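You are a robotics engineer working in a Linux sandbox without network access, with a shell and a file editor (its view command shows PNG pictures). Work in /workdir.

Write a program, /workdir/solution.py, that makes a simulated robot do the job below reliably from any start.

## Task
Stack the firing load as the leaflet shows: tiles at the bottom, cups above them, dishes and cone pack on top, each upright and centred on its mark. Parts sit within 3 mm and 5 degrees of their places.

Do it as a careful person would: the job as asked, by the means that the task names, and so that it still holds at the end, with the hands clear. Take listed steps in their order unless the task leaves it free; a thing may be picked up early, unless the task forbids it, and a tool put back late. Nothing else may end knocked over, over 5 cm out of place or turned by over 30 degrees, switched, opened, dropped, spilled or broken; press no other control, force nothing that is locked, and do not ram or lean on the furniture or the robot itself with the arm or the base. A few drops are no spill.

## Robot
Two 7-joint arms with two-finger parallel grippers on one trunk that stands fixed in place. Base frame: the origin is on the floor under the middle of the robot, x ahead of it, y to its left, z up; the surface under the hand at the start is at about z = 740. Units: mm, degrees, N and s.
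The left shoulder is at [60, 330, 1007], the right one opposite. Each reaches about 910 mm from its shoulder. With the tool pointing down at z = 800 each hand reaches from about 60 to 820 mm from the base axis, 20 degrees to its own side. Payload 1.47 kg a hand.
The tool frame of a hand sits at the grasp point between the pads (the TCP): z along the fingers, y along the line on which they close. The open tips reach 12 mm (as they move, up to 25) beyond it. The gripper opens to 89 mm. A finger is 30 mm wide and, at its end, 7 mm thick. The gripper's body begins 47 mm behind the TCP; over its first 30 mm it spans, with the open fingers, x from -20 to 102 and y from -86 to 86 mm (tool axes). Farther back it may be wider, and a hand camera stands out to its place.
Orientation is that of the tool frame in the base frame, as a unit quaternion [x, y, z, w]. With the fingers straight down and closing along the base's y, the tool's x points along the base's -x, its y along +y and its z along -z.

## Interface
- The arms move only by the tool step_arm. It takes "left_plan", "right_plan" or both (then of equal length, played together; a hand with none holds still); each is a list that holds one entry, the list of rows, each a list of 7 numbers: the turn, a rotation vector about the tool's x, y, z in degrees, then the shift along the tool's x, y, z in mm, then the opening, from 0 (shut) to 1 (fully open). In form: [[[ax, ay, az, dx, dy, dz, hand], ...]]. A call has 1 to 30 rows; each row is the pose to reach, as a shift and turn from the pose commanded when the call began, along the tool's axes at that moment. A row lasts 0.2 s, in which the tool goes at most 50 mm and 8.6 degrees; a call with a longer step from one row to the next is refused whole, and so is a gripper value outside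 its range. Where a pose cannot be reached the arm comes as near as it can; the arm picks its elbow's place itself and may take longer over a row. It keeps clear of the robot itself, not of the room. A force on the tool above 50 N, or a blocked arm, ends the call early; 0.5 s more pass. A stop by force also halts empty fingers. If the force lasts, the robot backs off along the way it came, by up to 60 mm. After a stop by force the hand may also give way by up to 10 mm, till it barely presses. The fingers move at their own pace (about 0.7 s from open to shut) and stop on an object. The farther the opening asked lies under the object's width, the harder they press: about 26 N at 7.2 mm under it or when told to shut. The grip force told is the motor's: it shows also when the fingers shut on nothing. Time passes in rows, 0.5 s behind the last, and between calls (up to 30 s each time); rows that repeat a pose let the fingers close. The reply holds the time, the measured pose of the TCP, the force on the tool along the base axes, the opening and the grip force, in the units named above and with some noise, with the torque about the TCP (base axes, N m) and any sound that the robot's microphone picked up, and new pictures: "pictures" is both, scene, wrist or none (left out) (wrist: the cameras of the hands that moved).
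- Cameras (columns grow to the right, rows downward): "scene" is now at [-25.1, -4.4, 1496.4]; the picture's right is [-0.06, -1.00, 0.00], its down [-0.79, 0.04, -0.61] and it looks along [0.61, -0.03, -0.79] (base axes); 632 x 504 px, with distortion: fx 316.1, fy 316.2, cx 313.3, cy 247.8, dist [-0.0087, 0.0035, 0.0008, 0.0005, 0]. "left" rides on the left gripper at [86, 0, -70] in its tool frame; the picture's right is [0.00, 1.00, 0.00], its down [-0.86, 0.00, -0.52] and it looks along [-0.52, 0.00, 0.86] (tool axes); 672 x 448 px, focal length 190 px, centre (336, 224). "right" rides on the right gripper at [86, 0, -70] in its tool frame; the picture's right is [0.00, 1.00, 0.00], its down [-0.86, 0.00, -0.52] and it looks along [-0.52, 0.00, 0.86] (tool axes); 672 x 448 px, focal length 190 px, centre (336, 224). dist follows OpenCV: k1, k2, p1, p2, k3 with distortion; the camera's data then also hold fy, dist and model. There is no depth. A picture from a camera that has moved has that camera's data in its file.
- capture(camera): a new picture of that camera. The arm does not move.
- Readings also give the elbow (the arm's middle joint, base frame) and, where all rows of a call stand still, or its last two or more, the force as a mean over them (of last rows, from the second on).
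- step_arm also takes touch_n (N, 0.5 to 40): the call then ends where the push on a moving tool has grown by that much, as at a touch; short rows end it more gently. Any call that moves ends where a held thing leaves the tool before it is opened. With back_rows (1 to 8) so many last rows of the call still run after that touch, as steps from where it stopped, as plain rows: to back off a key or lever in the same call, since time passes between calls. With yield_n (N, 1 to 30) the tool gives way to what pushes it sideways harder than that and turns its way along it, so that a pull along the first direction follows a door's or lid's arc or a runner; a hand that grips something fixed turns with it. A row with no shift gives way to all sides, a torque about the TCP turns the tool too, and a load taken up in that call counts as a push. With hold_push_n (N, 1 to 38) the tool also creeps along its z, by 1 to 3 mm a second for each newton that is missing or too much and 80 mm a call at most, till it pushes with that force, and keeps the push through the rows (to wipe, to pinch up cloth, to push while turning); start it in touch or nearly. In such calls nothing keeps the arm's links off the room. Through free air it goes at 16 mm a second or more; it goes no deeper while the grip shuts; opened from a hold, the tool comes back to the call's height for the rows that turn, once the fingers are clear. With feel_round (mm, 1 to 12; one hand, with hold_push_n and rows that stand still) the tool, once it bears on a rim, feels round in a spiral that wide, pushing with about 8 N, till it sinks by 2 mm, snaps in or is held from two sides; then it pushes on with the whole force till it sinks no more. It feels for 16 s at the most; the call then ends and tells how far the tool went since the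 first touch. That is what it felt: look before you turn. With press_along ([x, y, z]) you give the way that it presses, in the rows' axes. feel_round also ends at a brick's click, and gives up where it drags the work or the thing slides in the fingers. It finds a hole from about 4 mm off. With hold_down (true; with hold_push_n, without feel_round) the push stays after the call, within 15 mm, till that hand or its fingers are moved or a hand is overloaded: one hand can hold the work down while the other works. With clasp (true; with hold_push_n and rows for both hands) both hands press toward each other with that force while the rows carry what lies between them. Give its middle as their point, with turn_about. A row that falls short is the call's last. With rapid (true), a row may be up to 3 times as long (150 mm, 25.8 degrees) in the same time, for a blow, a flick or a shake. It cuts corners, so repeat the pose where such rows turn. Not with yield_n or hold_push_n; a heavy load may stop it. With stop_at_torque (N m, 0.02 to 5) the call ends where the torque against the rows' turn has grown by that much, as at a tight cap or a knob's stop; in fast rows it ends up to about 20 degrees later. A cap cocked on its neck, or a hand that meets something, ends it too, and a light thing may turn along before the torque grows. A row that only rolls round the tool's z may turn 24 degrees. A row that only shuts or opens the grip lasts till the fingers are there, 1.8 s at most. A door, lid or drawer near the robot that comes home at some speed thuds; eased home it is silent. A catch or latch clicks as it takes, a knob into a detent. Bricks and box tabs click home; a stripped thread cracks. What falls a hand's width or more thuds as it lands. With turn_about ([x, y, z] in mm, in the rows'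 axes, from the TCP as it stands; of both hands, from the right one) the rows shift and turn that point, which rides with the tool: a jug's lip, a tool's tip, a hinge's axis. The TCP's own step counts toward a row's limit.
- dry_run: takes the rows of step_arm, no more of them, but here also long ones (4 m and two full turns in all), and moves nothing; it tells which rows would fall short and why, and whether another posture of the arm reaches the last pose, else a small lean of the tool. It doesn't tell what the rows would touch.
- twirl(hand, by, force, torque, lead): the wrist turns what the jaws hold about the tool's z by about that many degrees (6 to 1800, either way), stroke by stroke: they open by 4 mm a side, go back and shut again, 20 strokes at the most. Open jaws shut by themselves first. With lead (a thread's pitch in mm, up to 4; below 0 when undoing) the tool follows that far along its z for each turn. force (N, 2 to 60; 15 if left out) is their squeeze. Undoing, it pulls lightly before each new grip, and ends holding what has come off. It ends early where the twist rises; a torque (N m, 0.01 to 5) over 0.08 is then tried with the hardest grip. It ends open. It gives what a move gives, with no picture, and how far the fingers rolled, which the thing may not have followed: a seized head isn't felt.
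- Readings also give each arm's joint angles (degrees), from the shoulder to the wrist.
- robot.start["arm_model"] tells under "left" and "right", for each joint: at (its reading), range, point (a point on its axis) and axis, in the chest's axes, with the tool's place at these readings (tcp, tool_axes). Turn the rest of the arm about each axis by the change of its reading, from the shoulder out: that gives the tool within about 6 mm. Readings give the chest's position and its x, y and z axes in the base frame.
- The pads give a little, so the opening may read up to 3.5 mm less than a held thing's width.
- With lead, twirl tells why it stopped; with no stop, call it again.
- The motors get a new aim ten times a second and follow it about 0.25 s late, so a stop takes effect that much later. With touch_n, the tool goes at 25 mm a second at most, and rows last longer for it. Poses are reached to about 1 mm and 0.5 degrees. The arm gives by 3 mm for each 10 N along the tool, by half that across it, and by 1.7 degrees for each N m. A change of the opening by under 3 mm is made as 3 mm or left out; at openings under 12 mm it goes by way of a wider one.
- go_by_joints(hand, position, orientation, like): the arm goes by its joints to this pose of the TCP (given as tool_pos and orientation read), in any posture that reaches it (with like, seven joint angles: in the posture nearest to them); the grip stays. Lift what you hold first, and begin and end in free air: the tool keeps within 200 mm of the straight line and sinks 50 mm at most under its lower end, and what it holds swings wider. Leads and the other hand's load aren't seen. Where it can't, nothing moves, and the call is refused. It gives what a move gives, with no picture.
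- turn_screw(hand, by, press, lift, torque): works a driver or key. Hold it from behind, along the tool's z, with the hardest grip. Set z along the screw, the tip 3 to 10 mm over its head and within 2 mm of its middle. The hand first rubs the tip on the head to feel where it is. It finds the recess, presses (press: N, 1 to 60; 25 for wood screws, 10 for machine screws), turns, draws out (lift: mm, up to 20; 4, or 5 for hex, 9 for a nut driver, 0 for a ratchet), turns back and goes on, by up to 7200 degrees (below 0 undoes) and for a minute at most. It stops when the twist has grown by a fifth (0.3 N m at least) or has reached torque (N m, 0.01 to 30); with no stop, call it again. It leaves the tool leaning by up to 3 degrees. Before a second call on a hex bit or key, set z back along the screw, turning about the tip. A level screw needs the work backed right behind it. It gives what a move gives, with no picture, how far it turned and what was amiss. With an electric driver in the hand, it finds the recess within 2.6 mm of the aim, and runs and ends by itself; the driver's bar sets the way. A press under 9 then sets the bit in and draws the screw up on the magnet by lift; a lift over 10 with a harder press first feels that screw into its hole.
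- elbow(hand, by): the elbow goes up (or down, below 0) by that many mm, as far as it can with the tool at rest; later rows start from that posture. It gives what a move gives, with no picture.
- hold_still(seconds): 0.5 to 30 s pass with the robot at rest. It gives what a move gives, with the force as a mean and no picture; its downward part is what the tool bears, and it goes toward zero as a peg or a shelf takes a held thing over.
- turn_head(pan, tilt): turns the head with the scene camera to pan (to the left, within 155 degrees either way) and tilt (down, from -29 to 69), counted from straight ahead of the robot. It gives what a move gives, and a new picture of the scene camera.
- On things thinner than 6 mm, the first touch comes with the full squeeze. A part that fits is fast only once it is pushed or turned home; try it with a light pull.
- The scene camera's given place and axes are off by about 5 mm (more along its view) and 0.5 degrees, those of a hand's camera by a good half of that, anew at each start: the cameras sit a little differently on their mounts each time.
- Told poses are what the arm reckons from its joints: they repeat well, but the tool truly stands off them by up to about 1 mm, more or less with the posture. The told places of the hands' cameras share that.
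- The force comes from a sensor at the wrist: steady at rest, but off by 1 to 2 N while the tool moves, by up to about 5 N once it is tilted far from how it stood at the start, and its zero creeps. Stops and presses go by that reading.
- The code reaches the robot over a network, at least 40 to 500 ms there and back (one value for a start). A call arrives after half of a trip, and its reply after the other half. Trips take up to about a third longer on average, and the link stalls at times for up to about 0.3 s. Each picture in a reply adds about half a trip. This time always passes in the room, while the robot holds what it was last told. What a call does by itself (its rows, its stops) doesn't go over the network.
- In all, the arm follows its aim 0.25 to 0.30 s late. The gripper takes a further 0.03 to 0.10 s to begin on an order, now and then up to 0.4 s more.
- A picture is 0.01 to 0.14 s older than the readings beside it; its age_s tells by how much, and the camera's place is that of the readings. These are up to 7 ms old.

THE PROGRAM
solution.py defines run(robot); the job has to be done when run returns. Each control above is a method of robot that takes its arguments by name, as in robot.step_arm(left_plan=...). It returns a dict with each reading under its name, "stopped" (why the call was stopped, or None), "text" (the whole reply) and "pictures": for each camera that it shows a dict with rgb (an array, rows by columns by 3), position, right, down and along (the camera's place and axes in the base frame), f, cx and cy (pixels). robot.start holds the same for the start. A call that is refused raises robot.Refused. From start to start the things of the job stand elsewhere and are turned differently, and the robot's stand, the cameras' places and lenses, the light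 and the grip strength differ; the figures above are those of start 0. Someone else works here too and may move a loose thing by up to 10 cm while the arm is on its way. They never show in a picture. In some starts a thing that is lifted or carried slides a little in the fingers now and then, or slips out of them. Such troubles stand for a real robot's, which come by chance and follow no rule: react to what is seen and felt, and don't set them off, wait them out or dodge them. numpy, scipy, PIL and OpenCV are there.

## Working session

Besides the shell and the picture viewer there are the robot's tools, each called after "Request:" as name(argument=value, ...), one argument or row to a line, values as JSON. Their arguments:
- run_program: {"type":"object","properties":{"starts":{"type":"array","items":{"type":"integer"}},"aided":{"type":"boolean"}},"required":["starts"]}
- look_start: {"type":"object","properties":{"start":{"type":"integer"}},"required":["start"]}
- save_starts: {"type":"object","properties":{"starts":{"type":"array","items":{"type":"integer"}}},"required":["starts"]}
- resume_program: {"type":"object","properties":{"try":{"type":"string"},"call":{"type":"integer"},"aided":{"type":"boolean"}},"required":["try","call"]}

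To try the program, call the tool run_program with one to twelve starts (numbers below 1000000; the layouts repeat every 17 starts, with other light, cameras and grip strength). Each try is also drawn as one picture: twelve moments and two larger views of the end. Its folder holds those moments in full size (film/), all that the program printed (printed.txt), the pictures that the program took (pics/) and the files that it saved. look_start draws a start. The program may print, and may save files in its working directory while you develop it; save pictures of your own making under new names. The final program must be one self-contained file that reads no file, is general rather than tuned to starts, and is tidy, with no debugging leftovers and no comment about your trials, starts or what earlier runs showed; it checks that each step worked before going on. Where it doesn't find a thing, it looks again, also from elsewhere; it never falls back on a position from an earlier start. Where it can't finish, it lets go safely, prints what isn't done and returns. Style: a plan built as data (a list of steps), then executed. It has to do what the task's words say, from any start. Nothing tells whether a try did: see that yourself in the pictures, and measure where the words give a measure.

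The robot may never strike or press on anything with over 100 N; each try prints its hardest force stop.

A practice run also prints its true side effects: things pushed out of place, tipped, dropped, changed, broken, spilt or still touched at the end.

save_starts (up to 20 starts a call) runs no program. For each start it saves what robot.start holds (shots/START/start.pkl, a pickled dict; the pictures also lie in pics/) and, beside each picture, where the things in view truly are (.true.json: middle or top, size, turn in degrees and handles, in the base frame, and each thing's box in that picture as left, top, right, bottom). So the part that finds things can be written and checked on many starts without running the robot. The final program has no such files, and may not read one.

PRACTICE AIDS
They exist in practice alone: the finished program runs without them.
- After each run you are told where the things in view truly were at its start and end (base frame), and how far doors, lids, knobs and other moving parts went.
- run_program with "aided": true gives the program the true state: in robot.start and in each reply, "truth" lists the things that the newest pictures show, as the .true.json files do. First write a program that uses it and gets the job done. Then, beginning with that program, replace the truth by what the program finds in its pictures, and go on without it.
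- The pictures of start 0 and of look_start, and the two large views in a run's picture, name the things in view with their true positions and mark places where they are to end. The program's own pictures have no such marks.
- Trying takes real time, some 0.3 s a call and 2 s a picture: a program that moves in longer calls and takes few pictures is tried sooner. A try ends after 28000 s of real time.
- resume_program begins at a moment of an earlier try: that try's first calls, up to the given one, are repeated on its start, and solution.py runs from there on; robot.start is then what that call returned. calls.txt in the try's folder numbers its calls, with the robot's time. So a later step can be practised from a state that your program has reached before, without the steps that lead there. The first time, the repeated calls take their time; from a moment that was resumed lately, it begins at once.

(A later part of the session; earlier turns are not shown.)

```bash
cd /workdir; cat src/30_hand.py src/50_plan.py
```

```text
# ------------------------------------------------------------------------------------------
# The hands
# ------------------------------------------------------------------------------------------

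FULL_OPENING = 88.7
FINGERS_DOWN = np.diag([-1.0, 1.0, -1.0])
CAMERA = (86.0, 0.0, -70.0)   # in the tool's axes
ARM_LENGTH = 649.0            # from the shoulder to the wrist, stretched
WRIST_BACK, WRIST_ASIDE = 247.0, 76.0
ROLL_RANGE = (-8.0, 325.0)    # of the hand's yaw against the bearing from its shoulder
EASY_POSTURE = [-100.0, 35.0, 120.0, 120.0, -25.0, 85.0, -135.0]   # in it no joint's stop limits the reach ahead


def tool_axes(yaw, lean=0.0):
    """Fingers down, leaning about the closing line; above zero the camera's side goes down."""
    return turn(yaw * UP) @ FINGERS_DOWN @ turn((0, -lean, 0))


def tool_yaw(frame):
    return yaw_of(frame[:3, :3] @ FINGERS_DOWN)


def tip_reach(opening):
    """How far the fingertips reach beyond the TCP; they swing on links."""
    return np.sqrt(55.0 ** 2 - (opening / 2 - 8.9) ** 2) - 29.6


def gripper_boxes(opening):
    """The gripper as boxes in the tool's axes: (x from, x to, y from, y to, z from, z to)."""
    tip, inner = tip_reach(opening), opening / 2
    finger = [(-15.0, 15.0, inner, inner + 7.0, tip - 38.0, tip),
              (-9.0, 9.0, inner + 7.0, inner + 13.0, tip - 38.0, tip - 9.0),
              (-15.0, 15.0, inner + 2.0, inner + 22.0, tip - 60.0, tip - 38.0),
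              (-15.0, 15.0, inner + 22.0, inner + 36.0, tip - 70.0, tip - 50.0)]
    mirrored = [(x0, x1, -y1, -y0, z0, z1) for x0, x1, y0, y1, z0, z1 in finger]
    return finger + mirrored + [(-22.0, 26.0, -inner - 44.0, inner + 44.0, -77.0, -47.0)]


@lru_cache(maxsize=64)
def gripper_points(opening):
    """Points all over the gripper, its camera and the wrist behind them."""
    boxes = gripper_boxes(opening) + [(26.0, 104.0, -26.0, 26.0, -77.0, -47.0),
                                      (26.0, 114.0, -24.0, 24.0, -110.0, -77.0),
                                      (-24.0, 24.0, -72.0, 72.0, -110.0, -77.0)]
    points = [ring(42.0, -80.0, 12)] + [ring(58.0, -back, 24) for back in (80.0, 115.0, 160.0, 220.0, 290.0)]
    for box in boxes:
        spacing = 8.0 if box[5] > -40 else 16.0 if box[5] > -60 else 32.0
        axes = [np.linspace(box[i], box[i + 1], int((box[i + 1] - box[i]) / spacing) + 2) for i in (0, 2, 4)]
        grid = np.stack(np.meshgrid(*axes), -1).reshape(-1, 3)
        on_edge = (np.isclose(grid, box[0::2]) | np.isclose(grid, box[1::2]))
        points.append(grid[(on_edge.sum(1) > 1) | np.isclose(grid[:, 2], box[5])])
    return np.vstack(points)


class Hand:
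    """One arm: its readings, straight moves of its tool, its grip and its camera."""

    def __init__(self, robot, name):
        self.robot, self.name = robot, name
        self.side = 1.0 if name == "left" else -1.0
        self.mount, self.gains = np.zeros(6), np.ones(3)
        self.asked = FULL_OPENING
        self.read(robot.start)
        self.aim = self.pose
        chest = pose(robot.start["chest position"], np.array(robot.start["chest axes"], float).T)
        self.shoulder = apply(chest, robot.start["arm_model"][name]["point"][0])
        self.held = None        # the thing in the fingers
        self.in_hand = None     # its pose in the tool's axes
        self.held_width = 0.0
        self.taken_from = None
        self.missed = []        # poses that the tool did not get to
        self.eased = False

    def read(self, reply):
        self.pose = pose(reply[self.name + "_tool_pos"],
                         Rotation.from_quat(reply[self.name + "_orientation"]).as_matrix())
        self.opening = float(reply[self.name + "_gripper_width"])
        self.force = np.array(reply[self.name + "_wrist_force"], float)
        self.joints = list(reply[self.name + "_joint angles"])
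        self.stopped = reply.get("stopped")

    @property
    def cramped(self):
        """Whether the arm may be in a posture in which a joint's stop limits its reach."""
        return not self.eased or self.joints[1] < 0 < self.joints[0] or self.joints[5] < 0

    @property
    def holding(self):
        return self.held is not None and abs(self.opening - self.held_width) < 4.0

    @property
    def load(self):
        """The pose of what it holds."""
        return self.pose @ self.in_hand

    def bringing(self, target, height):
        """The tool's pose when what it holds is that high over the target."""
        return shifted(target, height * UP) @ inverse(self.in_hand)

    def picture(self, data):
        blockers = []
        for x0, x1, y0, y1, z0, z1 in gripper_boxes(self.opening):
            frame = self.pose @ pose(((x0 + x1) / 2, (y0 + y1) / 2, 0))
            blockers.append((frame, Solid((x1 - x0) / 2 + 1.0, (y1 - y0) / 2 + 1.0, z0 - 1.0, z1 + 1.0)))
        return Picture(data, self.mount, self.gains, blockers)

    def look(self):
        return self.picture(self.robot.capture(camera=self.name)["pictures"][self.name])

    def roll(self, frame):
        """The tool's yaw, unwrapped in the way that the wrist turns."""
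        bearing = np.degrees(np.arctan2(*(frame[:2, 3] - self.shoulder[:2])[::-1]))
        middle = np.mean(ROLL_RANGE)
        against = wrap(self.side * (tool_yaw(frame) - bearing) - middle) + middle
        return bearing + self.side * against, against

    def spare_reach(self, frame):
        """By how much the arm could still stretch at this pose; below zero it is out of reach."""
        if not ROLL_RANGE[0] <= self.roll(frame)[1] <= ROLL_RANGE[1]:
            return -1000.0
        to_wrist = frame[:3, 3] - WRIST_BACK * frame[:3, 2] - self.shoulder
        along = to_wrist @ frame[:3, 2]
        aside = np.linalg.norm(to_wrist - along * frame[:3, 2]) - WRIST_ASIDE
        return ARM_LENGTH - float(np.hypot(along, aside))

    def row(self, frame):
        shift = apply(inverse(self.aim), frame[:3, 3])
        return [*map(float, turn_between(self.aim, frame)), *map(float, shift), float(self.asked / FULL_OPENING)]

    def reaches(self, *frames):
        """Asks the robot whether the tool would get through these poses."""
        way = [f for a, b in zip((self.aim, *frames), frames) for f in self.between(a, b, 400.0, 60.0)]
        try:
            return "fall short" not in self.robot.dry_run(**{self.name + "_plan": [[self.row(f) for f in way]]})["text"]
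        except self.robot.Refused:
            return False

    def between(self, start, end, speed, spin):
        """Poses, one a row, on the straight way from one pose to another."""
        yaws = self.roll(start)[0], self.roll(end)[0]
        tilts = [turn(-yaw * UP) @ frame[:3, :3] for yaw, frame in zip(yaws, (start, end))]
        swing = Rotation.from_matrix(tilts[0].T @ tilts[1]).as_rotvec(degrees=True)
        shift = end[:3, 3] - start[:3, 3]
        angle = np.hypot(yaws[1] - yaws[0], np.linalg.norm(swing))
        count = int(np.ceil(max(np.linalg.norm(shift) / speed, angle / spin, 1e-6)))
        return [pose(start[:3, 3] + t * shift, turn((yaws[0] + t * (yaws[1] - yaws[0])) * UP) @ tilts[0] @ turn(t * swing))
                for t in np.arange(1, count + 1) / count]

    def play(self, frames, **options):
        """Runs through the poses; False if the robot ended the move early."""
        while frames:
            rows = list(takewhile(lambda row: np.linalg.norm(row[:3]) < 160, map(self.row, frames[:30])))
            self.read(self.robot.step_arm(**{self.name + "_plan": [rows]}, **options))
            reached, frames = frames[len(rows) - 1], frames[len(rows):]
            error = np.concatenate([self.pose[:3, 3] - reached[:3, 3], reached[:3, :3] @ turn_between(reached, self.pose)])
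            if self.stopped:
                note(self.name, "stopped:", self.stopped, self.pose[:3, 3], self.force)  # DBG
                self.aim = self.pose
                return False
            # Rows count from the pose last asked for, so only a part of the error is taken over.
            self.aim = nudged(reached, 0.4 * error)
            if np.linalg.norm(error[:3]) > 5 or np.linalg.norm(error[3:]) > 3:
                note(self.name, "fell short", error)  # DBG
                self.aim, self.stopped, self.eased = self.pose, "it fell short", False
                return False
        return True

    def move(self, *targets, speed=35.0, spin=7.5, **options):
        frames, start = [], self.aim
        for target in targets:
            frames += self.between(start, target, speed, spin)
            start = target
        return self.play(frames + [start], **options)

    def go(self, *targets, **options):
        if not self.move(*targets, **options):
            if self.holding or not self.held:
                self.missed.append(targets[-1])
            raise Setback(f"the {self.name} hand stopped on its way: {self.stopped}")

    def ease(self, frame):
        """Goes by the joints to a pose in free air, and takes up the easy posture there."""
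        self.read(self.robot.go_by_joints(hand=self.name, position=frame[:3, 3].tolist(), like=EASY_POSTURE,
                                          orientation=Rotation.from_matrix(frame[:3, :3]).as_quat().tolist()))
        self.aim, self.eased = self.pose, True

    def settle(self, target, within=0.45):
        """Goes to a pose nearby, and corrects till it is there."""
        for _ in range(4):
            self.go(target, speed=8.0, spin=2.0)
            if gap(self.pose, target) < within and np.linalg.norm(turn_between(self.pose, target)) < 0.4:
                return

    def grip(self, opening):
        self.asked = float(np.clip(opening, 0, FULL_OPENING))
        return self.play([self.aim] * 2)

    def renew_hold(self):
        """Reads the grip anew.  A part that has slid down may still hang by its thin upper end."""
        self.grip(0.0)
        if not self.holding and self.opening > 3.0:
            tips = apply(self.pose, tip_reach(self.opening) * UP)[2]
            shoulder = apply(self.load, self.held.kind.solids[0].high * UP)[2]
            self.in_hand = inverse(self.pose) @ shifted(self.load, (tips - shoulder) * UP)
            self.held_width = self.opening


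# ------------------------------------------------------------------------------------------
# Choosing grips and ways that are in reach and clear of everything
# ------------------------------------------------------------------------------------------

MARGINS = (13.0, 9.0, 6.0, 4.0, 2.0)
HOVER = 22.0          # of the fingertips over a part, before they go down round it
LEANS = (0.0, -8.0, 8.0, -14.0, 14.0, -20.0, 20.0, -25.0, 25.0, -30.0, 30.0, -36.0, 36.0, -42.0, 42.0)
TURNING_LEANS = (-60.0, -53.0, -45.0, -30.0, -15.0, 0.0, 15.0, 30.0, 37.0, 45.0)


class Relief:
    """How high everything on the table stands, grown by a margin to all sides."""

    def __init__(self, table, without=()):
        self.table = table
        self.things = table.others(*without)
        self.grown = {}

    def heights(self, margin):
        if margin not in self.grown:
            size = 2 * int(margin / CELL) + 1
            heights = cv2.dilate(self.table.bulk, np.ones((size, size), np.uint8)) + np.float32(self.table.z)
            for thing in self.things:
                for solid in thing.kind.solids:
                    corners = apply(thing.pose, solid.corners(margin))
                    top = corners[:, 2].max() - (margin if isinstance(thing.kind, Shelf) else 0.0)
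                    heights[(footprint(corners) > 0) & (heights < top)] = top
            self.grown[margin] = heights
        return self.grown[margin]

    def lift_needed(self, points, margin):
        cells = np.round(to_cells(points)).astype(int)
        heights = self.heights(margin)
        below = heights[np.clip(cells[:, 1], 0, heights.shape[0] - 1), np.clip(cells[:, 0], 0, heights.shape[1] - 1)]
        return float((below - points[:, 2]).max())

    def clearance(self, points):
        if self.lift_needed(points, MARGINS[-1]) >= 0:
            return 0.0
        return next(margin for margin in MARGINS if self.lift_needed(points, margin) < 0)

    def way_over(self, points):
        """The lift that takes the points over everything, and the widest margin that allows one."""
        for margin in MARGINS:
            lift = max(0.0, self.lift_needed(points, margin) + 5.0)
            if points[:, 2].min() + lift < self.table.z + 230.0 or not lift:
                return lift, margin
        return 0.0, 0.0


def standing_grip(kind, yaw, lean):
    """The tool's pose, in a part's axes, when it holds the part upright."""
    axes = tool_axes(yaw, lean)
    tip_z = kind.tip_height + 15.0 * abs(np.sin(np.radians(lean)))
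    middle = (kind.tip_height + min(kind.solids[0].high, kind.tip_height + 30.0)) / 2
    tip = middle * UP + axes[:, 2] * (middle - tip_z) / np.cos(np.radians(lean))
    return pose(tip - tip_reach(kind.width(yaw)) * axes[:, 2], axes)


def turning_grip(thing, rest, axes, relief):
    """The tool's pose with these axes, in a fallen part's, so placed that the pads cover the part
    best and keep clear, both where it lies and where it is to rest.  Gives the pose, the width
    that is gripped, and how poor the hold is."""
    kind, yaw = thing.kind, np.degrees(np.arctan2(-axes[0, 1], axes[1, 1]))
    if abs(axes[2, 1]) > 0.5:
        width, middle, side = kind.height, kind.height / 2 * UP, ring(PEG_RADIUS, 0.0)
    else:
        width, middle, half = kind.width(yaw), kind.middle, kind.width(yaw + 90.0) / 2 * bool(kind.symmetry)
        side = area(np.arange(-half, half + 1.0, 2.0), np.arange(1.0 - middle[2], middle[2]), 0.0)[:, [0, 2, 1]] @ turn(yaw * UP).T
    grip, side = pose(middle - tip_reach(width) * axes[:, 2], axes), side @ axes
    hand = apply(grip, np.vstack([gripper_points(width), gripper_points(opened(kind, width))]))
    shifts = area(np.arange(-24.0, 25.0), np.arange(-14.0, 32.0), 0.0)[:, [0, 2, 1]]
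    clear = shifts @ axes.T @ rest[2, :3] > 2.5 - apply(rest, hand)[:, 2].min()
    for aside in np.arange(-24.0, 25.0, 7.0) + 3.0:
        lift = relief.lift_needed(apply(thing.pose, hand + aside * axes[:, 0]), MARGINS[-2])
        clear &= (np.abs(shifts[:, 0] - aside) > 3) | ((shifts - (aside, 0, 0)) @ axes.T @ thing.pose[2, :3] > lift + 2.5)
    against = side - shifts[:, None]
    touched = (np.abs(against[..., 0]) < 14.0) & (np.abs(against[..., 2] + 19.0) < 18.0) & clear[:, None]
    count = np.maximum(touched.sum(1), 1)
    centre = touched @ side / count[:, None]
    extent = np.sqrt(12 * np.maximum(touched @ (side ** 2).sum(1) / count - (centre ** 2).sum(1), 1e-6))
    poorness = np.where(extent > 7.5, (np.linalg.norm(centre, axis=1) + 12.0) / extent, np.inf)
    poorness += np.linalg.norm(shifts - 12.0 * UP, axis=1) / 100.0
    return grip @ pose(shifts[poorness.argmin()]), width, float(poorness.min())


def opened(kind, width):
    """The opening with which the fingers go round a part."""
    return min(width + 2 * kind.room, FULL_OPENING)


def hover_height(thing, tool):
    """How far the tool has to rise for the fingertips to be well over the thing."""
    return max(thing.top - tool[2, 3] + 22.0 + HOVER, 45.0)


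def pose_cost(hand, tool, rise, opening, relief):
    """How awkward a pose of the tool is; infinite where it can't be used."""
    spare = min(hand.spare_reach(tool), hand.spare_reach(shifted(tool, rise * UP)))
    clearance = relief.clearance(apply(tool, gripper_points(opening))) if spare > 5.0 else 0.0
    if not clearance:
        return np.inf
    roll = hand.roll(tool)[1]
    near_stop = max(0.0, 15.0 - roll) + max(0.0, roll - 290.0) / 2
    misses = sum(gap(tool, missed) < 30 and np.linalg.norm(turn_between(tool, missed)) < 22 for missed in hand.missed)
    return (0.12 * max(0.0, 30.0 - spare) + 14.0 / clearance - 14.0 / MARGINS[0] + 0.06 * near_stop + roll / 900.0
            + 4.0 * misses)


def stretch_cost(hand, tool):
    return max(0.0, 120.0 - hand.spare_reach(tool)) / 60.0


@dataclass
class Route:
    """How one hand takes a part, and where it sets it down."""
    cost: float = np.inf
    hand: Hand = None
    width: float = 0.0
    grip: np.ndarray = None       # the tool's pose in the part's axes
    twist: float = 0.0            # by which the part ends turned about its own axis, against the target
    target: np.ndarray = None


def best_route(hands, thing, target, relief, more_lean=0.0):
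    """The easiest way to take an upright part to the target."""
    kind, best = thing.kind, Route()
    turns = kind.grip_turns or np.arange(0.0, 360.0, 15.0)
    widths = [kind.width(by) for by in turns]
    for lean in (lean for lean in LEANS if abs(lean) <= kind.max_lean + more_lean):
        lean_cost = abs(lean) * 2.5 / kind.max_lean
        if lean_cost >= best.cost:
            break
        grips = [standing_grip(kind, by, lean) for by in turns]
        hover = hover_height(thing, thing.pose @ grips[0])
        for hand in hands:
            picks, places = ([pose_cost(hand, frame @ grip, hover, opened(kind, width), relief)
                              for grip, width in zip(grips, widths)] for frame in (thing.pose, target))
            for i, j in product(range(len(turns)), repeat=2):
                twist = turns[j] - turns[i]
                cost = (lean_cost + picks[i] + places[j] + (widths[i] - min(widths)) / 40.0
                        + abs(wrap(yaw_of(thing.pose) - yaw_of(target) - twist)) / 600.0)
                if cost < best.cost and not (kind.symmetry and wrap(twist, kind.symmetry)):
                    best = Route(cost, hand, widths[i], grips[i], twist, target)
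    return best


def relay_route(hands, thing, target, relief):
    """The easiest way to a free spot from which a hand can take the part on to the target.
    Its cost is that of both moves."""
    kind, routes = thing.kind, []
    spots = free_spots(kind, relief, np.arange(0.0, kind.symmetry or 1.0, 45.0))
    for spot in sorted(spots, key=lambda spot: gap(spot, thing.pose) + gap(spot, target) + spot[0, 3])[:400:5]:
        onward = best_route(hands, Thing(kind, spot), target, relief)
        first = best_route(hands, thing, spot, relief, 17.0) if np.isfinite(onward.cost) else onward
        if np.isfinite(first.cost):
            routes.append(replace(first, cost=first.cost + onward.cost))
        if len(routes) > 5:
            break
    return (ranked(routes) or [Route()])[0]


def rests(thing):
    """How far from upright a thing may be set down on its way to standing."""
    return [turned for turned in (0.0, 90.0, 180.0) if turned < tilt_of(thing.pose) + 60.0]


def turning_picks(hands, thing, turned, relief):
    """Ways to take a fallen part so that it can be set down that far from upright, the easiest
    first.  Their targets are the poses in which it would rest at the origin.  The hand turns it
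    about the closing line, and may leave the last bit to the part's weight.  A prop that is to stay
    on its side may also be taken by its ends."""
    kind, routes = thing.kind, []
    yaws = kind.grip_turns or np.degrees(np.arctan2(thing.pose[2, 1], thing.pose[2, 0])) + np.arange(0.0, 360.0, 45.0)
    crossings = (0.0, 90.0) if isinstance(kind, Prop) and turned == 90.0 else (0.0,)
    tilts = [turned] if turned or kind is SHELF else [tilt for tilt in (0.0, 15.0, 30.0) if tilt < 0.6 * kind.steadiness]
    angles = sorted({wrap(sign * tilt) for tilt in tilts for sign in (1, -1)})
    for yaw, angle, crossing, lean in product(yaws, angles, crossings, TURNING_LEANS):
        rest = kind.rest(angle * tool_axes(yaw)[:, 1])
        axes = rest[:3, :3].T @ tool_axes(yaw + crossing, lean)
        _, closing, pointing = thing.pose[2, :3] @ axes
        if abs(closing) > 0.45 or pointing > -0.4 or (kind is SHELF and (turned or abs(lean) > kind.max_lean)):
            continue
        grip, width, poorness = ((standing_grip(kind, yaw, lean), kind.width(yaw), 0.0) if kind is SHELF
                                 else turning_grip(thing, rest, axes, relief))
        tool = thing.pose @ grip
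        # The camera has to look at a tile's face, not at its edge.
        edge_on = kind is TILE and abs(unit(apply(grip, CAMERA) - kind.middle)[2]) < 0.4
        for hand in hands:
            cost = (pose_cost(hand, tool, hover_height(thing, tool), opened(kind, width), relief) + stretch_cost(hand, tool)
                    + 1.5 * poorness + 3.0 * abs(closing) + 1.0 + pointing + 3.0 * edge_on
                    + 4.0 * (abs(angle) - turned) / kind.steadiness)
            routes.append(Route(cost, hand, width, grip, 0.0, rest))
    return ranked(routes)


def turning_routes(hands, thing, turned, relief):
    """Ways to set a fallen part on a free spot, that far from upright: the easiest first, and then
    such as differ from those before in their grips and spots."""
    routes = []
    for pick in turning_picks(hands, thing, turned, relief)[:10]:
        hand = pick.hand
        spots = [spot for spot in free_spots(thing.kind, relief, np.arange(0.0, 360.0, 30.0), pick.target)
                 if hand.side * spot[1, 3] > -170.0]
        for spot in spots[::1 + 4 * (len(spots) > 400)]:
            tool = spot @ pick.grip
            cost = (pose_cost(hand, tool, 60.0, opened(thing.kind, pick.width), relief) + stretch_cost(hand, tool)
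                    + gap(spot, thing.pose) / 300.0 + abs(spot[0, 3] - 500.0) / 100.0
                    + np.linalg.norm(turn_between(thing.pose, spot)) / 200.0)
            routes.append(replace(pick, cost=pick.cost + cost, target=spot))
    routes = ranked(routes)
    costs = np.array([route.cost for route in routes])
    for _ in routes:
        chosen = routes[costs.argmin()]
        costs += [np.inf if route is chosen else 0.3 * (route.grip is chosen.grip) + 0.8 * (gap(route.target, chosen.target) < 70.0)
                  for route in routes]
        yield chosen


def ranked(routes):
    return sorted((route for route in routes if np.isfinite(route.cost)), key=lambda route: route.cost)


def free_spots(kind, relief, yaws, rest=np.eye(4)):
    """Poses on the bare table in which a part would rest with room round it."""
    table, spots = relief.table, []
    for room, step in ((20.0, 40.0), (4.0, 20.0)):
        outline = apply(rest, outline_points(kind.solids[0], room)) * (1, 1, 0)
        for x, y, yaw in product(np.arange(380.0, 661.0, step), np.arange(-460.0, 461.0, step), yaws):
            spot = upright(x, y, table.z, yaw)
            points = apply(spot, outline)
            cells = np.round(to_cells(points)).astype(int)
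            if table.top[cells[:, 1], cells[:, 0]].all() and relief.lift_needed(points, MARGINS[0]) < 1.0:
                spots.append(spot @ rest)
        if len(spots) > 40:
            break
    return spots


def way(hand, target, relief):
    """Poses that take the tool, and what it holds, to the target: over the things on the table,
    and before those that are too tall for that."""
    points = np.vstack([gripper_points(round(opening)) for opening in (hand.opening, hand.asked or hand.opening)])
    if hand.held:
        # What is held may slide down in the fingers on the way.
        outline = np.vstack([outline_points(solid) for solid in hand.held.kind.solids])
        sag = hand.held.kind.lead - 14.0
        points = np.vstack([points, apply(hand.in_hand, outline), apply(hand.in_hand, outline - sag * UP)])
    start, ways = hand.aim, []
    for limit in (np.inf, 660.0, 620.0, 580.0, 540.0, 500.0, 460.0):
        pulls = [max(0.0, end[0, 3] - limit) for end in (start, target)]
        if ways and not any(pulls):
            continue
        corners = [start, shifted(start, (-pulls[0], 0, 0)), shifted(target, (-pulls[1], 0, 0)), target]
        frames = [start] + [frame for a, b in zip(corners, corners[1:]) for frame in hand.between(a, b, 12.0, 5.0)]
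        lifts, margins = np.array([relief.way_over(apply(frame, points)) for frame in frames]).T
        # The ends are given; only what lies between them can bar the way.
        free = [gap(frame, start) < 15 or gap(frame, target) < 15 for frame in frames]
        margins = np.where(free, np.maximum(margins, 0.5), margins)
        lifts = maximum_filter1d(lifts, 3)
        lifts = np.minimum(np.maximum.accumulate(lifts), np.maximum.accumulate(lifts[::-1])[::-1])
        lifts = np.array([(lifts - 6.0 * np.abs(np.arange(len(lifts)) - i)).max() for i in range(len(lifts))])
        frames = [shifted(frame, lift * UP) for frame, lift in zip(frames, lifts)]
        shortfall = max(0.0, 5.0 - min(hand.spare_reach(frame) for frame in frames))
        cost = (max(frame[2, 3] for frame in frames) + 0.2 * sum(pulls) + 30.0 * shortfall
                + np.sum(60.0 / (margins + 0.01) - 60.0 / (MARGINS[0] + 0.01)))
        ways.append((cost, margins.min(), frames))
    _, margin, frames = min(ways, key=lambda option: option[0])
    if not margin:
        hand.missed.append(target)
        raise Setback(f"the {hand.name} hand has no free way")
    return frames[:-1:2] + [frames[-1], target]


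def outline_points(solid, grow=0.0):
    if solid.half_y is None:
        return np.vstack([solid.corners(grow), ring(solid.half_x / 2, solid.low, 6)])
    axes = [np.linspace(-half, half, int(half / 10) + 2) for half in (solid.half_x + grow, solid.half_y + grow)]
    return np.stack(np.meshgrid(*axes, (solid.low, solid.high)), -1).reshape(-1, 3)
```

```bash
cd /workdir; sed -n 1,290p src/60_job.py
```

```text
# ------------------------------------------------------------------------------------------
# The job
# ------------------------------------------------------------------------------------------

@dataclass(frozen=True)
class Place:
    """Put a part on a shelf (0 is the bottom one), at a spot in the shelf's axes, so high over it."""
    words: str
    kind: Kind
    level: int
    spot: tuple = (0.0, 0.0)
    rise: float = 0.0


@dataclass(frozen=True)
class Review:
    """Look whether everything on a shelf still stands as it should."""
    words: str
    level: int


PLAN = [
    Place("the first tile on the bottom shelf", TILE, 0, RINGS[0]),
    Place("the second tile on the bottom shelf", TILE, 0, RINGS[1]),
    Place("the first short prop on its peg", SHORT_PROP, 0, PEGS[0]),
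    Place("the second short prop on its peg", SHORT_PROP, 0, PEGS[1]),
    Place("the third short prop on its peg", SHORT_PROP, 0, PEGS[2]),
    Review("the check of the bottom shelf", 0),
    Place("the middle shelf on the short props", SHELF, 0, rise=SHORT_PROP.shoulder),
    Place("the first cup on the middle shelf", CUP, 1, RINGS[0]),
    Place("the second cup on the middle shelf", CUP, 1, RINGS[1]),
    Place("the first tall prop on its spigot", TALL_PROP, 1, PEGS[0]),
    Place("the second tall prop on its spigot", TALL_PROP, 1, PEGS[1]),
    Place("the third tall prop on its spigot", TALL_PROP, 1, PEGS[2]),
    Review("the check of the middle shelf", 1),
    Place("the top shelf on the tall props", SHELF, 1, rise=TALL_PROP.shoulder),
    Place("the cone pack on the top shelf", CONES, 2, RECTANGLE),
    Place("the first dish on the top shelf", DISH, 2, RINGS[0]),
    Place("the second dish on the top shelf", DISH, 2, RINGS[1]),
    Review("the check of the top shelf", 2),
]

# Poses of the left tool (x, y, height over the table, yaw, lean); the right one's are mirrored.
PARKED = (400.0, 440.0, 290.0, 30.0, 0.0)
VIEWS = ((500.0, 380.0, 230.0, 20.0, 0.0), (600.0, 330.0, 210.0, 90.0, 0.0), (600.0, 260.0, 200.0, 180.0, -20.0),
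         (560.0, 150.0, 200.0, 265.0, 0.0), (540.0, 40.0, 190.0, 110.0, -15.0), (580.0, 60.0, 190.0, 0.0, 20.0))
OTHER_VIEWS = ((430.0, 300.0, 200.0, 60.0, 0.0), (480.0, 400.0, 200.0, 150.0, 0.0), (450.0, 200.0, 200.0, 220.0, 0.0),
               (440.0, 60.0, 200.0, 70.0, 0.0))
ATTEMPTS = 12                 # at one step; moving a part to a better spot first counts as one
AWKWARD = 4.5                 # the cost of a route above which a move in two stages is considered
ASKEW = 18.0                  # a part that is tilted less goes to its place as it lies
AIMED = (0.8, 1.5)            # mm and degrees: a part is set down anew while it is farther off
ALLOWED = (2.0, 3.0)          # and taken up anew if it is farther off once let go
SEATED = 3.0                  # how far over its seat a part may seem to stand
FEELERS = ((0, 0), (0, 0), (1.8, 0), (-1.8, 0), (0, 1.8), (0, -1.8))    # shifts at which a peg is felt for


class Job:
    def __init__(self, robot):
        self.robot = robot
        self.hands = [Hand(robot, "left"), Hand(robot, "right")]
        self.table = Table()
        self.base = None
        self.done = {}          # for each step that is done, the thing that it placed
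        self.calibrated = False
        self.unsure = True      # whether all things have to be found anew

    def carry_out(self, plan):
        """Works through the steps, and tells which of them are left undone."""
        attempts = Counter()
        while True:
            left = [step for step in plan if step not in self.done]
            if not left or attempts[left[0]] >= ATTEMPTS:
                return left
            step = left[0]
            attempts[step] += 1
            try:
                if self.unsure:
                    self.empty_hands()
                    self.survey(thorough=attempts[step] > 3)
                    self.unsure = False
                    attempts[step] -= 1
                elif isinstance(step, Place):
                    self.place(step)
                else:
                    self.review(step)
            except Exception as trouble:    # a setback, a refused call, or pictures that can't be made sense of
                if not isinstance(trouble, Setback): print(__import__("traceback").format_exc())  # DBG
                print(f"At {step.words}: {trouble}.")
                self.unsure = True

    def withdraw(self):
        """Leaves both hands empty and clear of the work."""
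        for action in (self.empty_hands, *(partial(self.retire, hand) for hand in self.hands)):
            try:
                action()
            except Exception as trouble:
                print(f"While withdrawing: {trouble}.")

    # The stack

    @property
    def stacked(self):
        return [thing for thing in (self.base, *self.done.values()) if thing]

    @property
    def shelves(self):
        return [thing for thing in self.stacked if isinstance(thing.kind, Shelf)]

    def place_of(self, step, twist=0.0):
        """The shelves have some play on the props, so this is midway between what the step's shelf
        and the bottom one would give."""
        shelf = self.shelves[step.level]
        play = (self.base.pose[:3, 3] - shelf.pose[:3, 3]) * (1, 1, 0)
        return shifted(shelf.pose, play / 2) @ upright(*step.spot, shelf.kind.height + step.rise, twist)

    def in_place(self, step, thing, limits):
        place, period = self.place_of(step), thing.kind.symmetry
        turned = abs(wrap(yaw_of(place) - yaw_of(thing.pose), period)) if period else 0.0
        note("  misfit", step.words, gap(place, thing.pose), turned)  # DBG
        return gap(place, thing.pose) <= limits[0] and turned <= limits[1]

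    def reopen(self, steps):
        """Takes steps as not done, and with them the check of the uppermost shelf."""
        for step in steps:
            print(f"To be done again: {step.words}.")
            del self.done[step]
        for step in list(self.done):
            if isinstance(step, Review) and step.level >= len(self.shelves) - 1:
                del self.done[step]

    # Moving about

    def station(self, hand, x, y, height, yaw, lean):
        return pose((x, hand.side * y, self.table.z + height), tool_axes(hand.side * yaw, lean))

    def travel(self, hand, target):
        hand.go(*way(hand, target, Relief(self.table, [hand.held])))

    def park(self, hand):
        parked = self.station(hand, *PARKED)
        if hand.cramped:
            note("easing", hand.name, hand.joints)  # DBG
            if self.base:
                self.back_out(hand, parked)
            hand.ease(parked)
        elif gap(hand.pose, parked) > 5:
            self.travel(hand, parked)

    def back_out(self, hand, parked):
        """Takes a cramped arm into free air, without turning the hand if the arm can't do that."""
        (x, y, _), axes = hand.aim[:3, 3], hand.aim[:3, :3]
        for target in (parked, pose(parked[:3, 3], axes), pose((min(x, parked[0, 3]), y, parked[2, 3]), axes)):
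            frames = way(hand, target, Relief(self.table, [hand.held]))
            if hand.reaches(*frames[::3], target):
                break
        if not hand.move(*frames) and hand.pose[2, 3] < parked[2, 3] - 70.0:
            raise Setback(f"the {hand.name} hand does not get clear of the work")

    def make_room(self, hand):
        for other in self.hands:
            if other is not hand or hand.cramped:
                self.park(other)

    def retire(self, hand):
        """Parks a hand; what it may still hold is set down where the hand is."""
        if hand.holding:
            hand.move(shifted(hand.aim, (self.table.z - hand.aim[2, 3]) * UP), speed=3.0, touch_n=3.0)
            self.let_go(hand)
        self.park(hand)

    # Looking

    def look_from(self, hand, station):
        """A picture from that pose, or from nearer by if the leaflet is in the way."""
        relief = Relief(self.table)
        while relief.way_over(apply(station, gripper_points(FULL_OPENING)))[1] < MARGINS[1] and station[0, 3] > 400:
            station = shifted(station, (-10.0, 0, 0))
        hand.asked = FULL_OPENING
        self.travel(hand, station)
        return hand.look()

    def look_round(self, views):
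        pictures = []
        for hand in self.hands:
            self.make_room(hand)
            pictures += [self.look_from(hand, self.station(hand, *view)) for view in views]
        return pictures

    def survey(self, thorough):
        """Finds all things anew; if some are missing, with more pictures from elsewhere."""
        pictures = self.look_round(VIEWS + OTHER_VIEWS * thorough)
        if not self.calibrated:
            for hand in self.hands:
                balance([picture for picture in pictures if picture.gains is hand.gains], self.table.z)
            shelves = Survey(pictures, self.table.z).find_standing((BASE, SHELF), by_colour=True)
            self.table.z = calibrate(pictures, shelves, self.table.z)
            self.calibrated = True
        if not self.take_stock(pictures) and not thorough:
            self.take_stock(pictures + self.look_round(OTHER_VIEWS))
        if not self.base:
            raise Setback("the bottom shelf is not to be seen")

    def take_stock(self, pictures):
        """Brings the stack and the loose things up to date; False if parts are missing."""
        table = self.table
        table.things = self.find_stack(pictures)
        survey = Survey(pictures, table.z, table.things)
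        survey.find_all(table.field)
        if self.base and survey.missing([BASE]):
            survey.things.append(self.base)
        self.base = next((thing for thing in survey.things if thing.kind is BASE), None)
        table.update(survey)
        note("stock", [kind.name for kind in survey.missing()])  # DBG
        check_stock(table, pictures)  # DBG
        return not survey.missing()

    def find_stack(self, pictures):
        """The things that still stand on the stack; the steps of all others are reopened."""
        while self.done:
            self.table.things = self.stacked
            near = nearest(pictures, self.base.pose)
            if self.measure_stack(near, 8.0):
                return self.confirm(near, (3.5, 5.0)) + self.stacked
            last = max((PLAN.index(step) for step in self.done if getattr(step, "kind", None) is SHELF), default=0)
            self.reopen([step for step in self.done if PLAN.index(step) >= last])
        return []

    def measure(self, thing, pictures, span, match=0.45, depth=False):
        """Brings a resting thing's pose up to date; False if it isn't about there.  With depth,
        its size in the picture also corrects its height, as the arm reckons it in this posture."""
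        twists = SLIDE_AND_TURN if thing.kind.symmetry or thing.fallen else SLIDE
        spans, stiffness = (span, span, span / 2)[:len(twists)], [0.02] * len(twists) + [5.0] * depth
        twists = np.vstack([twists, FREE[2]]) if depth else twists
        found = fit(thing.kind, thing.pose, pictures, twists, spans, self.table.others(thing), np.array(stiffness))
        note("measure", thing.kind.name, found.pose[:3, 3], yaw_of(found.pose), "moved", found.pose[:3, 3] - thing.pose[:3, 3], found.match, found.seen, true_of(thing, pictures[-1], found.pose))  # DBG
        snap(thing.kind, found.pose, pictures, self.table.others(thing))  # DBG
        if found.good(match, 0.15):
            thing.pose = found.pose
        return found.good(match, 0.15)

    def measure_stack(self, pictures, span=5.0):
        """Measures the uppermost shelf, and takes along the stack and what is on it."""
        shelf = self.shelves[-1]
        before = shelf.pose
        riders = [t for t in self.table.others(shelf, *(hand.held for hand in self.hands))
                  if t in self.stacked or shelf.bears(t)]
        if not self.measure(shelf, pictures, span, depth=True):
            return False
        for thing in riders:
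            thing.pose = shelf.pose @ inverse(before) @ thing.pose
        return True

    def sight_stack(self, *pictures):
        if not self.measure_stack(pictures):
            raise Setback("the stack is not where it was")

    def confirm(self, pictures, limits):
        """Measures what stands on the uppermost shelf, and reopens the steps whose things are
        gone or off their places.  Gives the things that are off their places."""
        standing = {step: thing for step, thing in self.done.items() if thing and step.level == len(self.shelves) - 1}
        gone = [step for step, thing in standing.items() if not self.measure(thing, pictures, 4.0, 0.5)]
        off = [step for step, thing in standing.items() if step not in gone and not self.in_place(step, thing, limits)]
        self.reopen(gone + off)
        self.table.things = self.table.others(*(standing[step] for step in gone))
        return [standing[step] for step in off]

    def review(self, step):
        shelf = self.shelves[step.level]
        hand = self.hands[0] if shelf.pose[1, 3] > 0 else self.hands[1]
        self.make_room(hand)
        x, y, height = min(shelf.pose[0, 3], 640.0), hand.side * shelf.pose[1, 3], shelf.top - self.table.z + 110.0
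        pictures = [self.look_from(hand, self.station(hand, x, y, height, yaw, 0.0)) for yaw in (0.0, 90.0)]
        tag_all(pictures, "review", shelf)  # DBG
        self.sight_stack(*pictures)
        steps, things = len(self.done), len(self.table.things)
        self.confirm(pictures, ALLOWED)
        if len(self.table.things) < things:
            raise Setback("a part is gone from its place")
        if len(self.done) == steps:
            self.done[step] = None

    # Taking up and setting down

    def pick(self, thing, route):
        hand, kind = route.hand, thing.kind
        hover = hover_height(thing, thing.pose @ route.grip)

        def grip(height=0.0):
            tool = thing.pose @ route.grip
```

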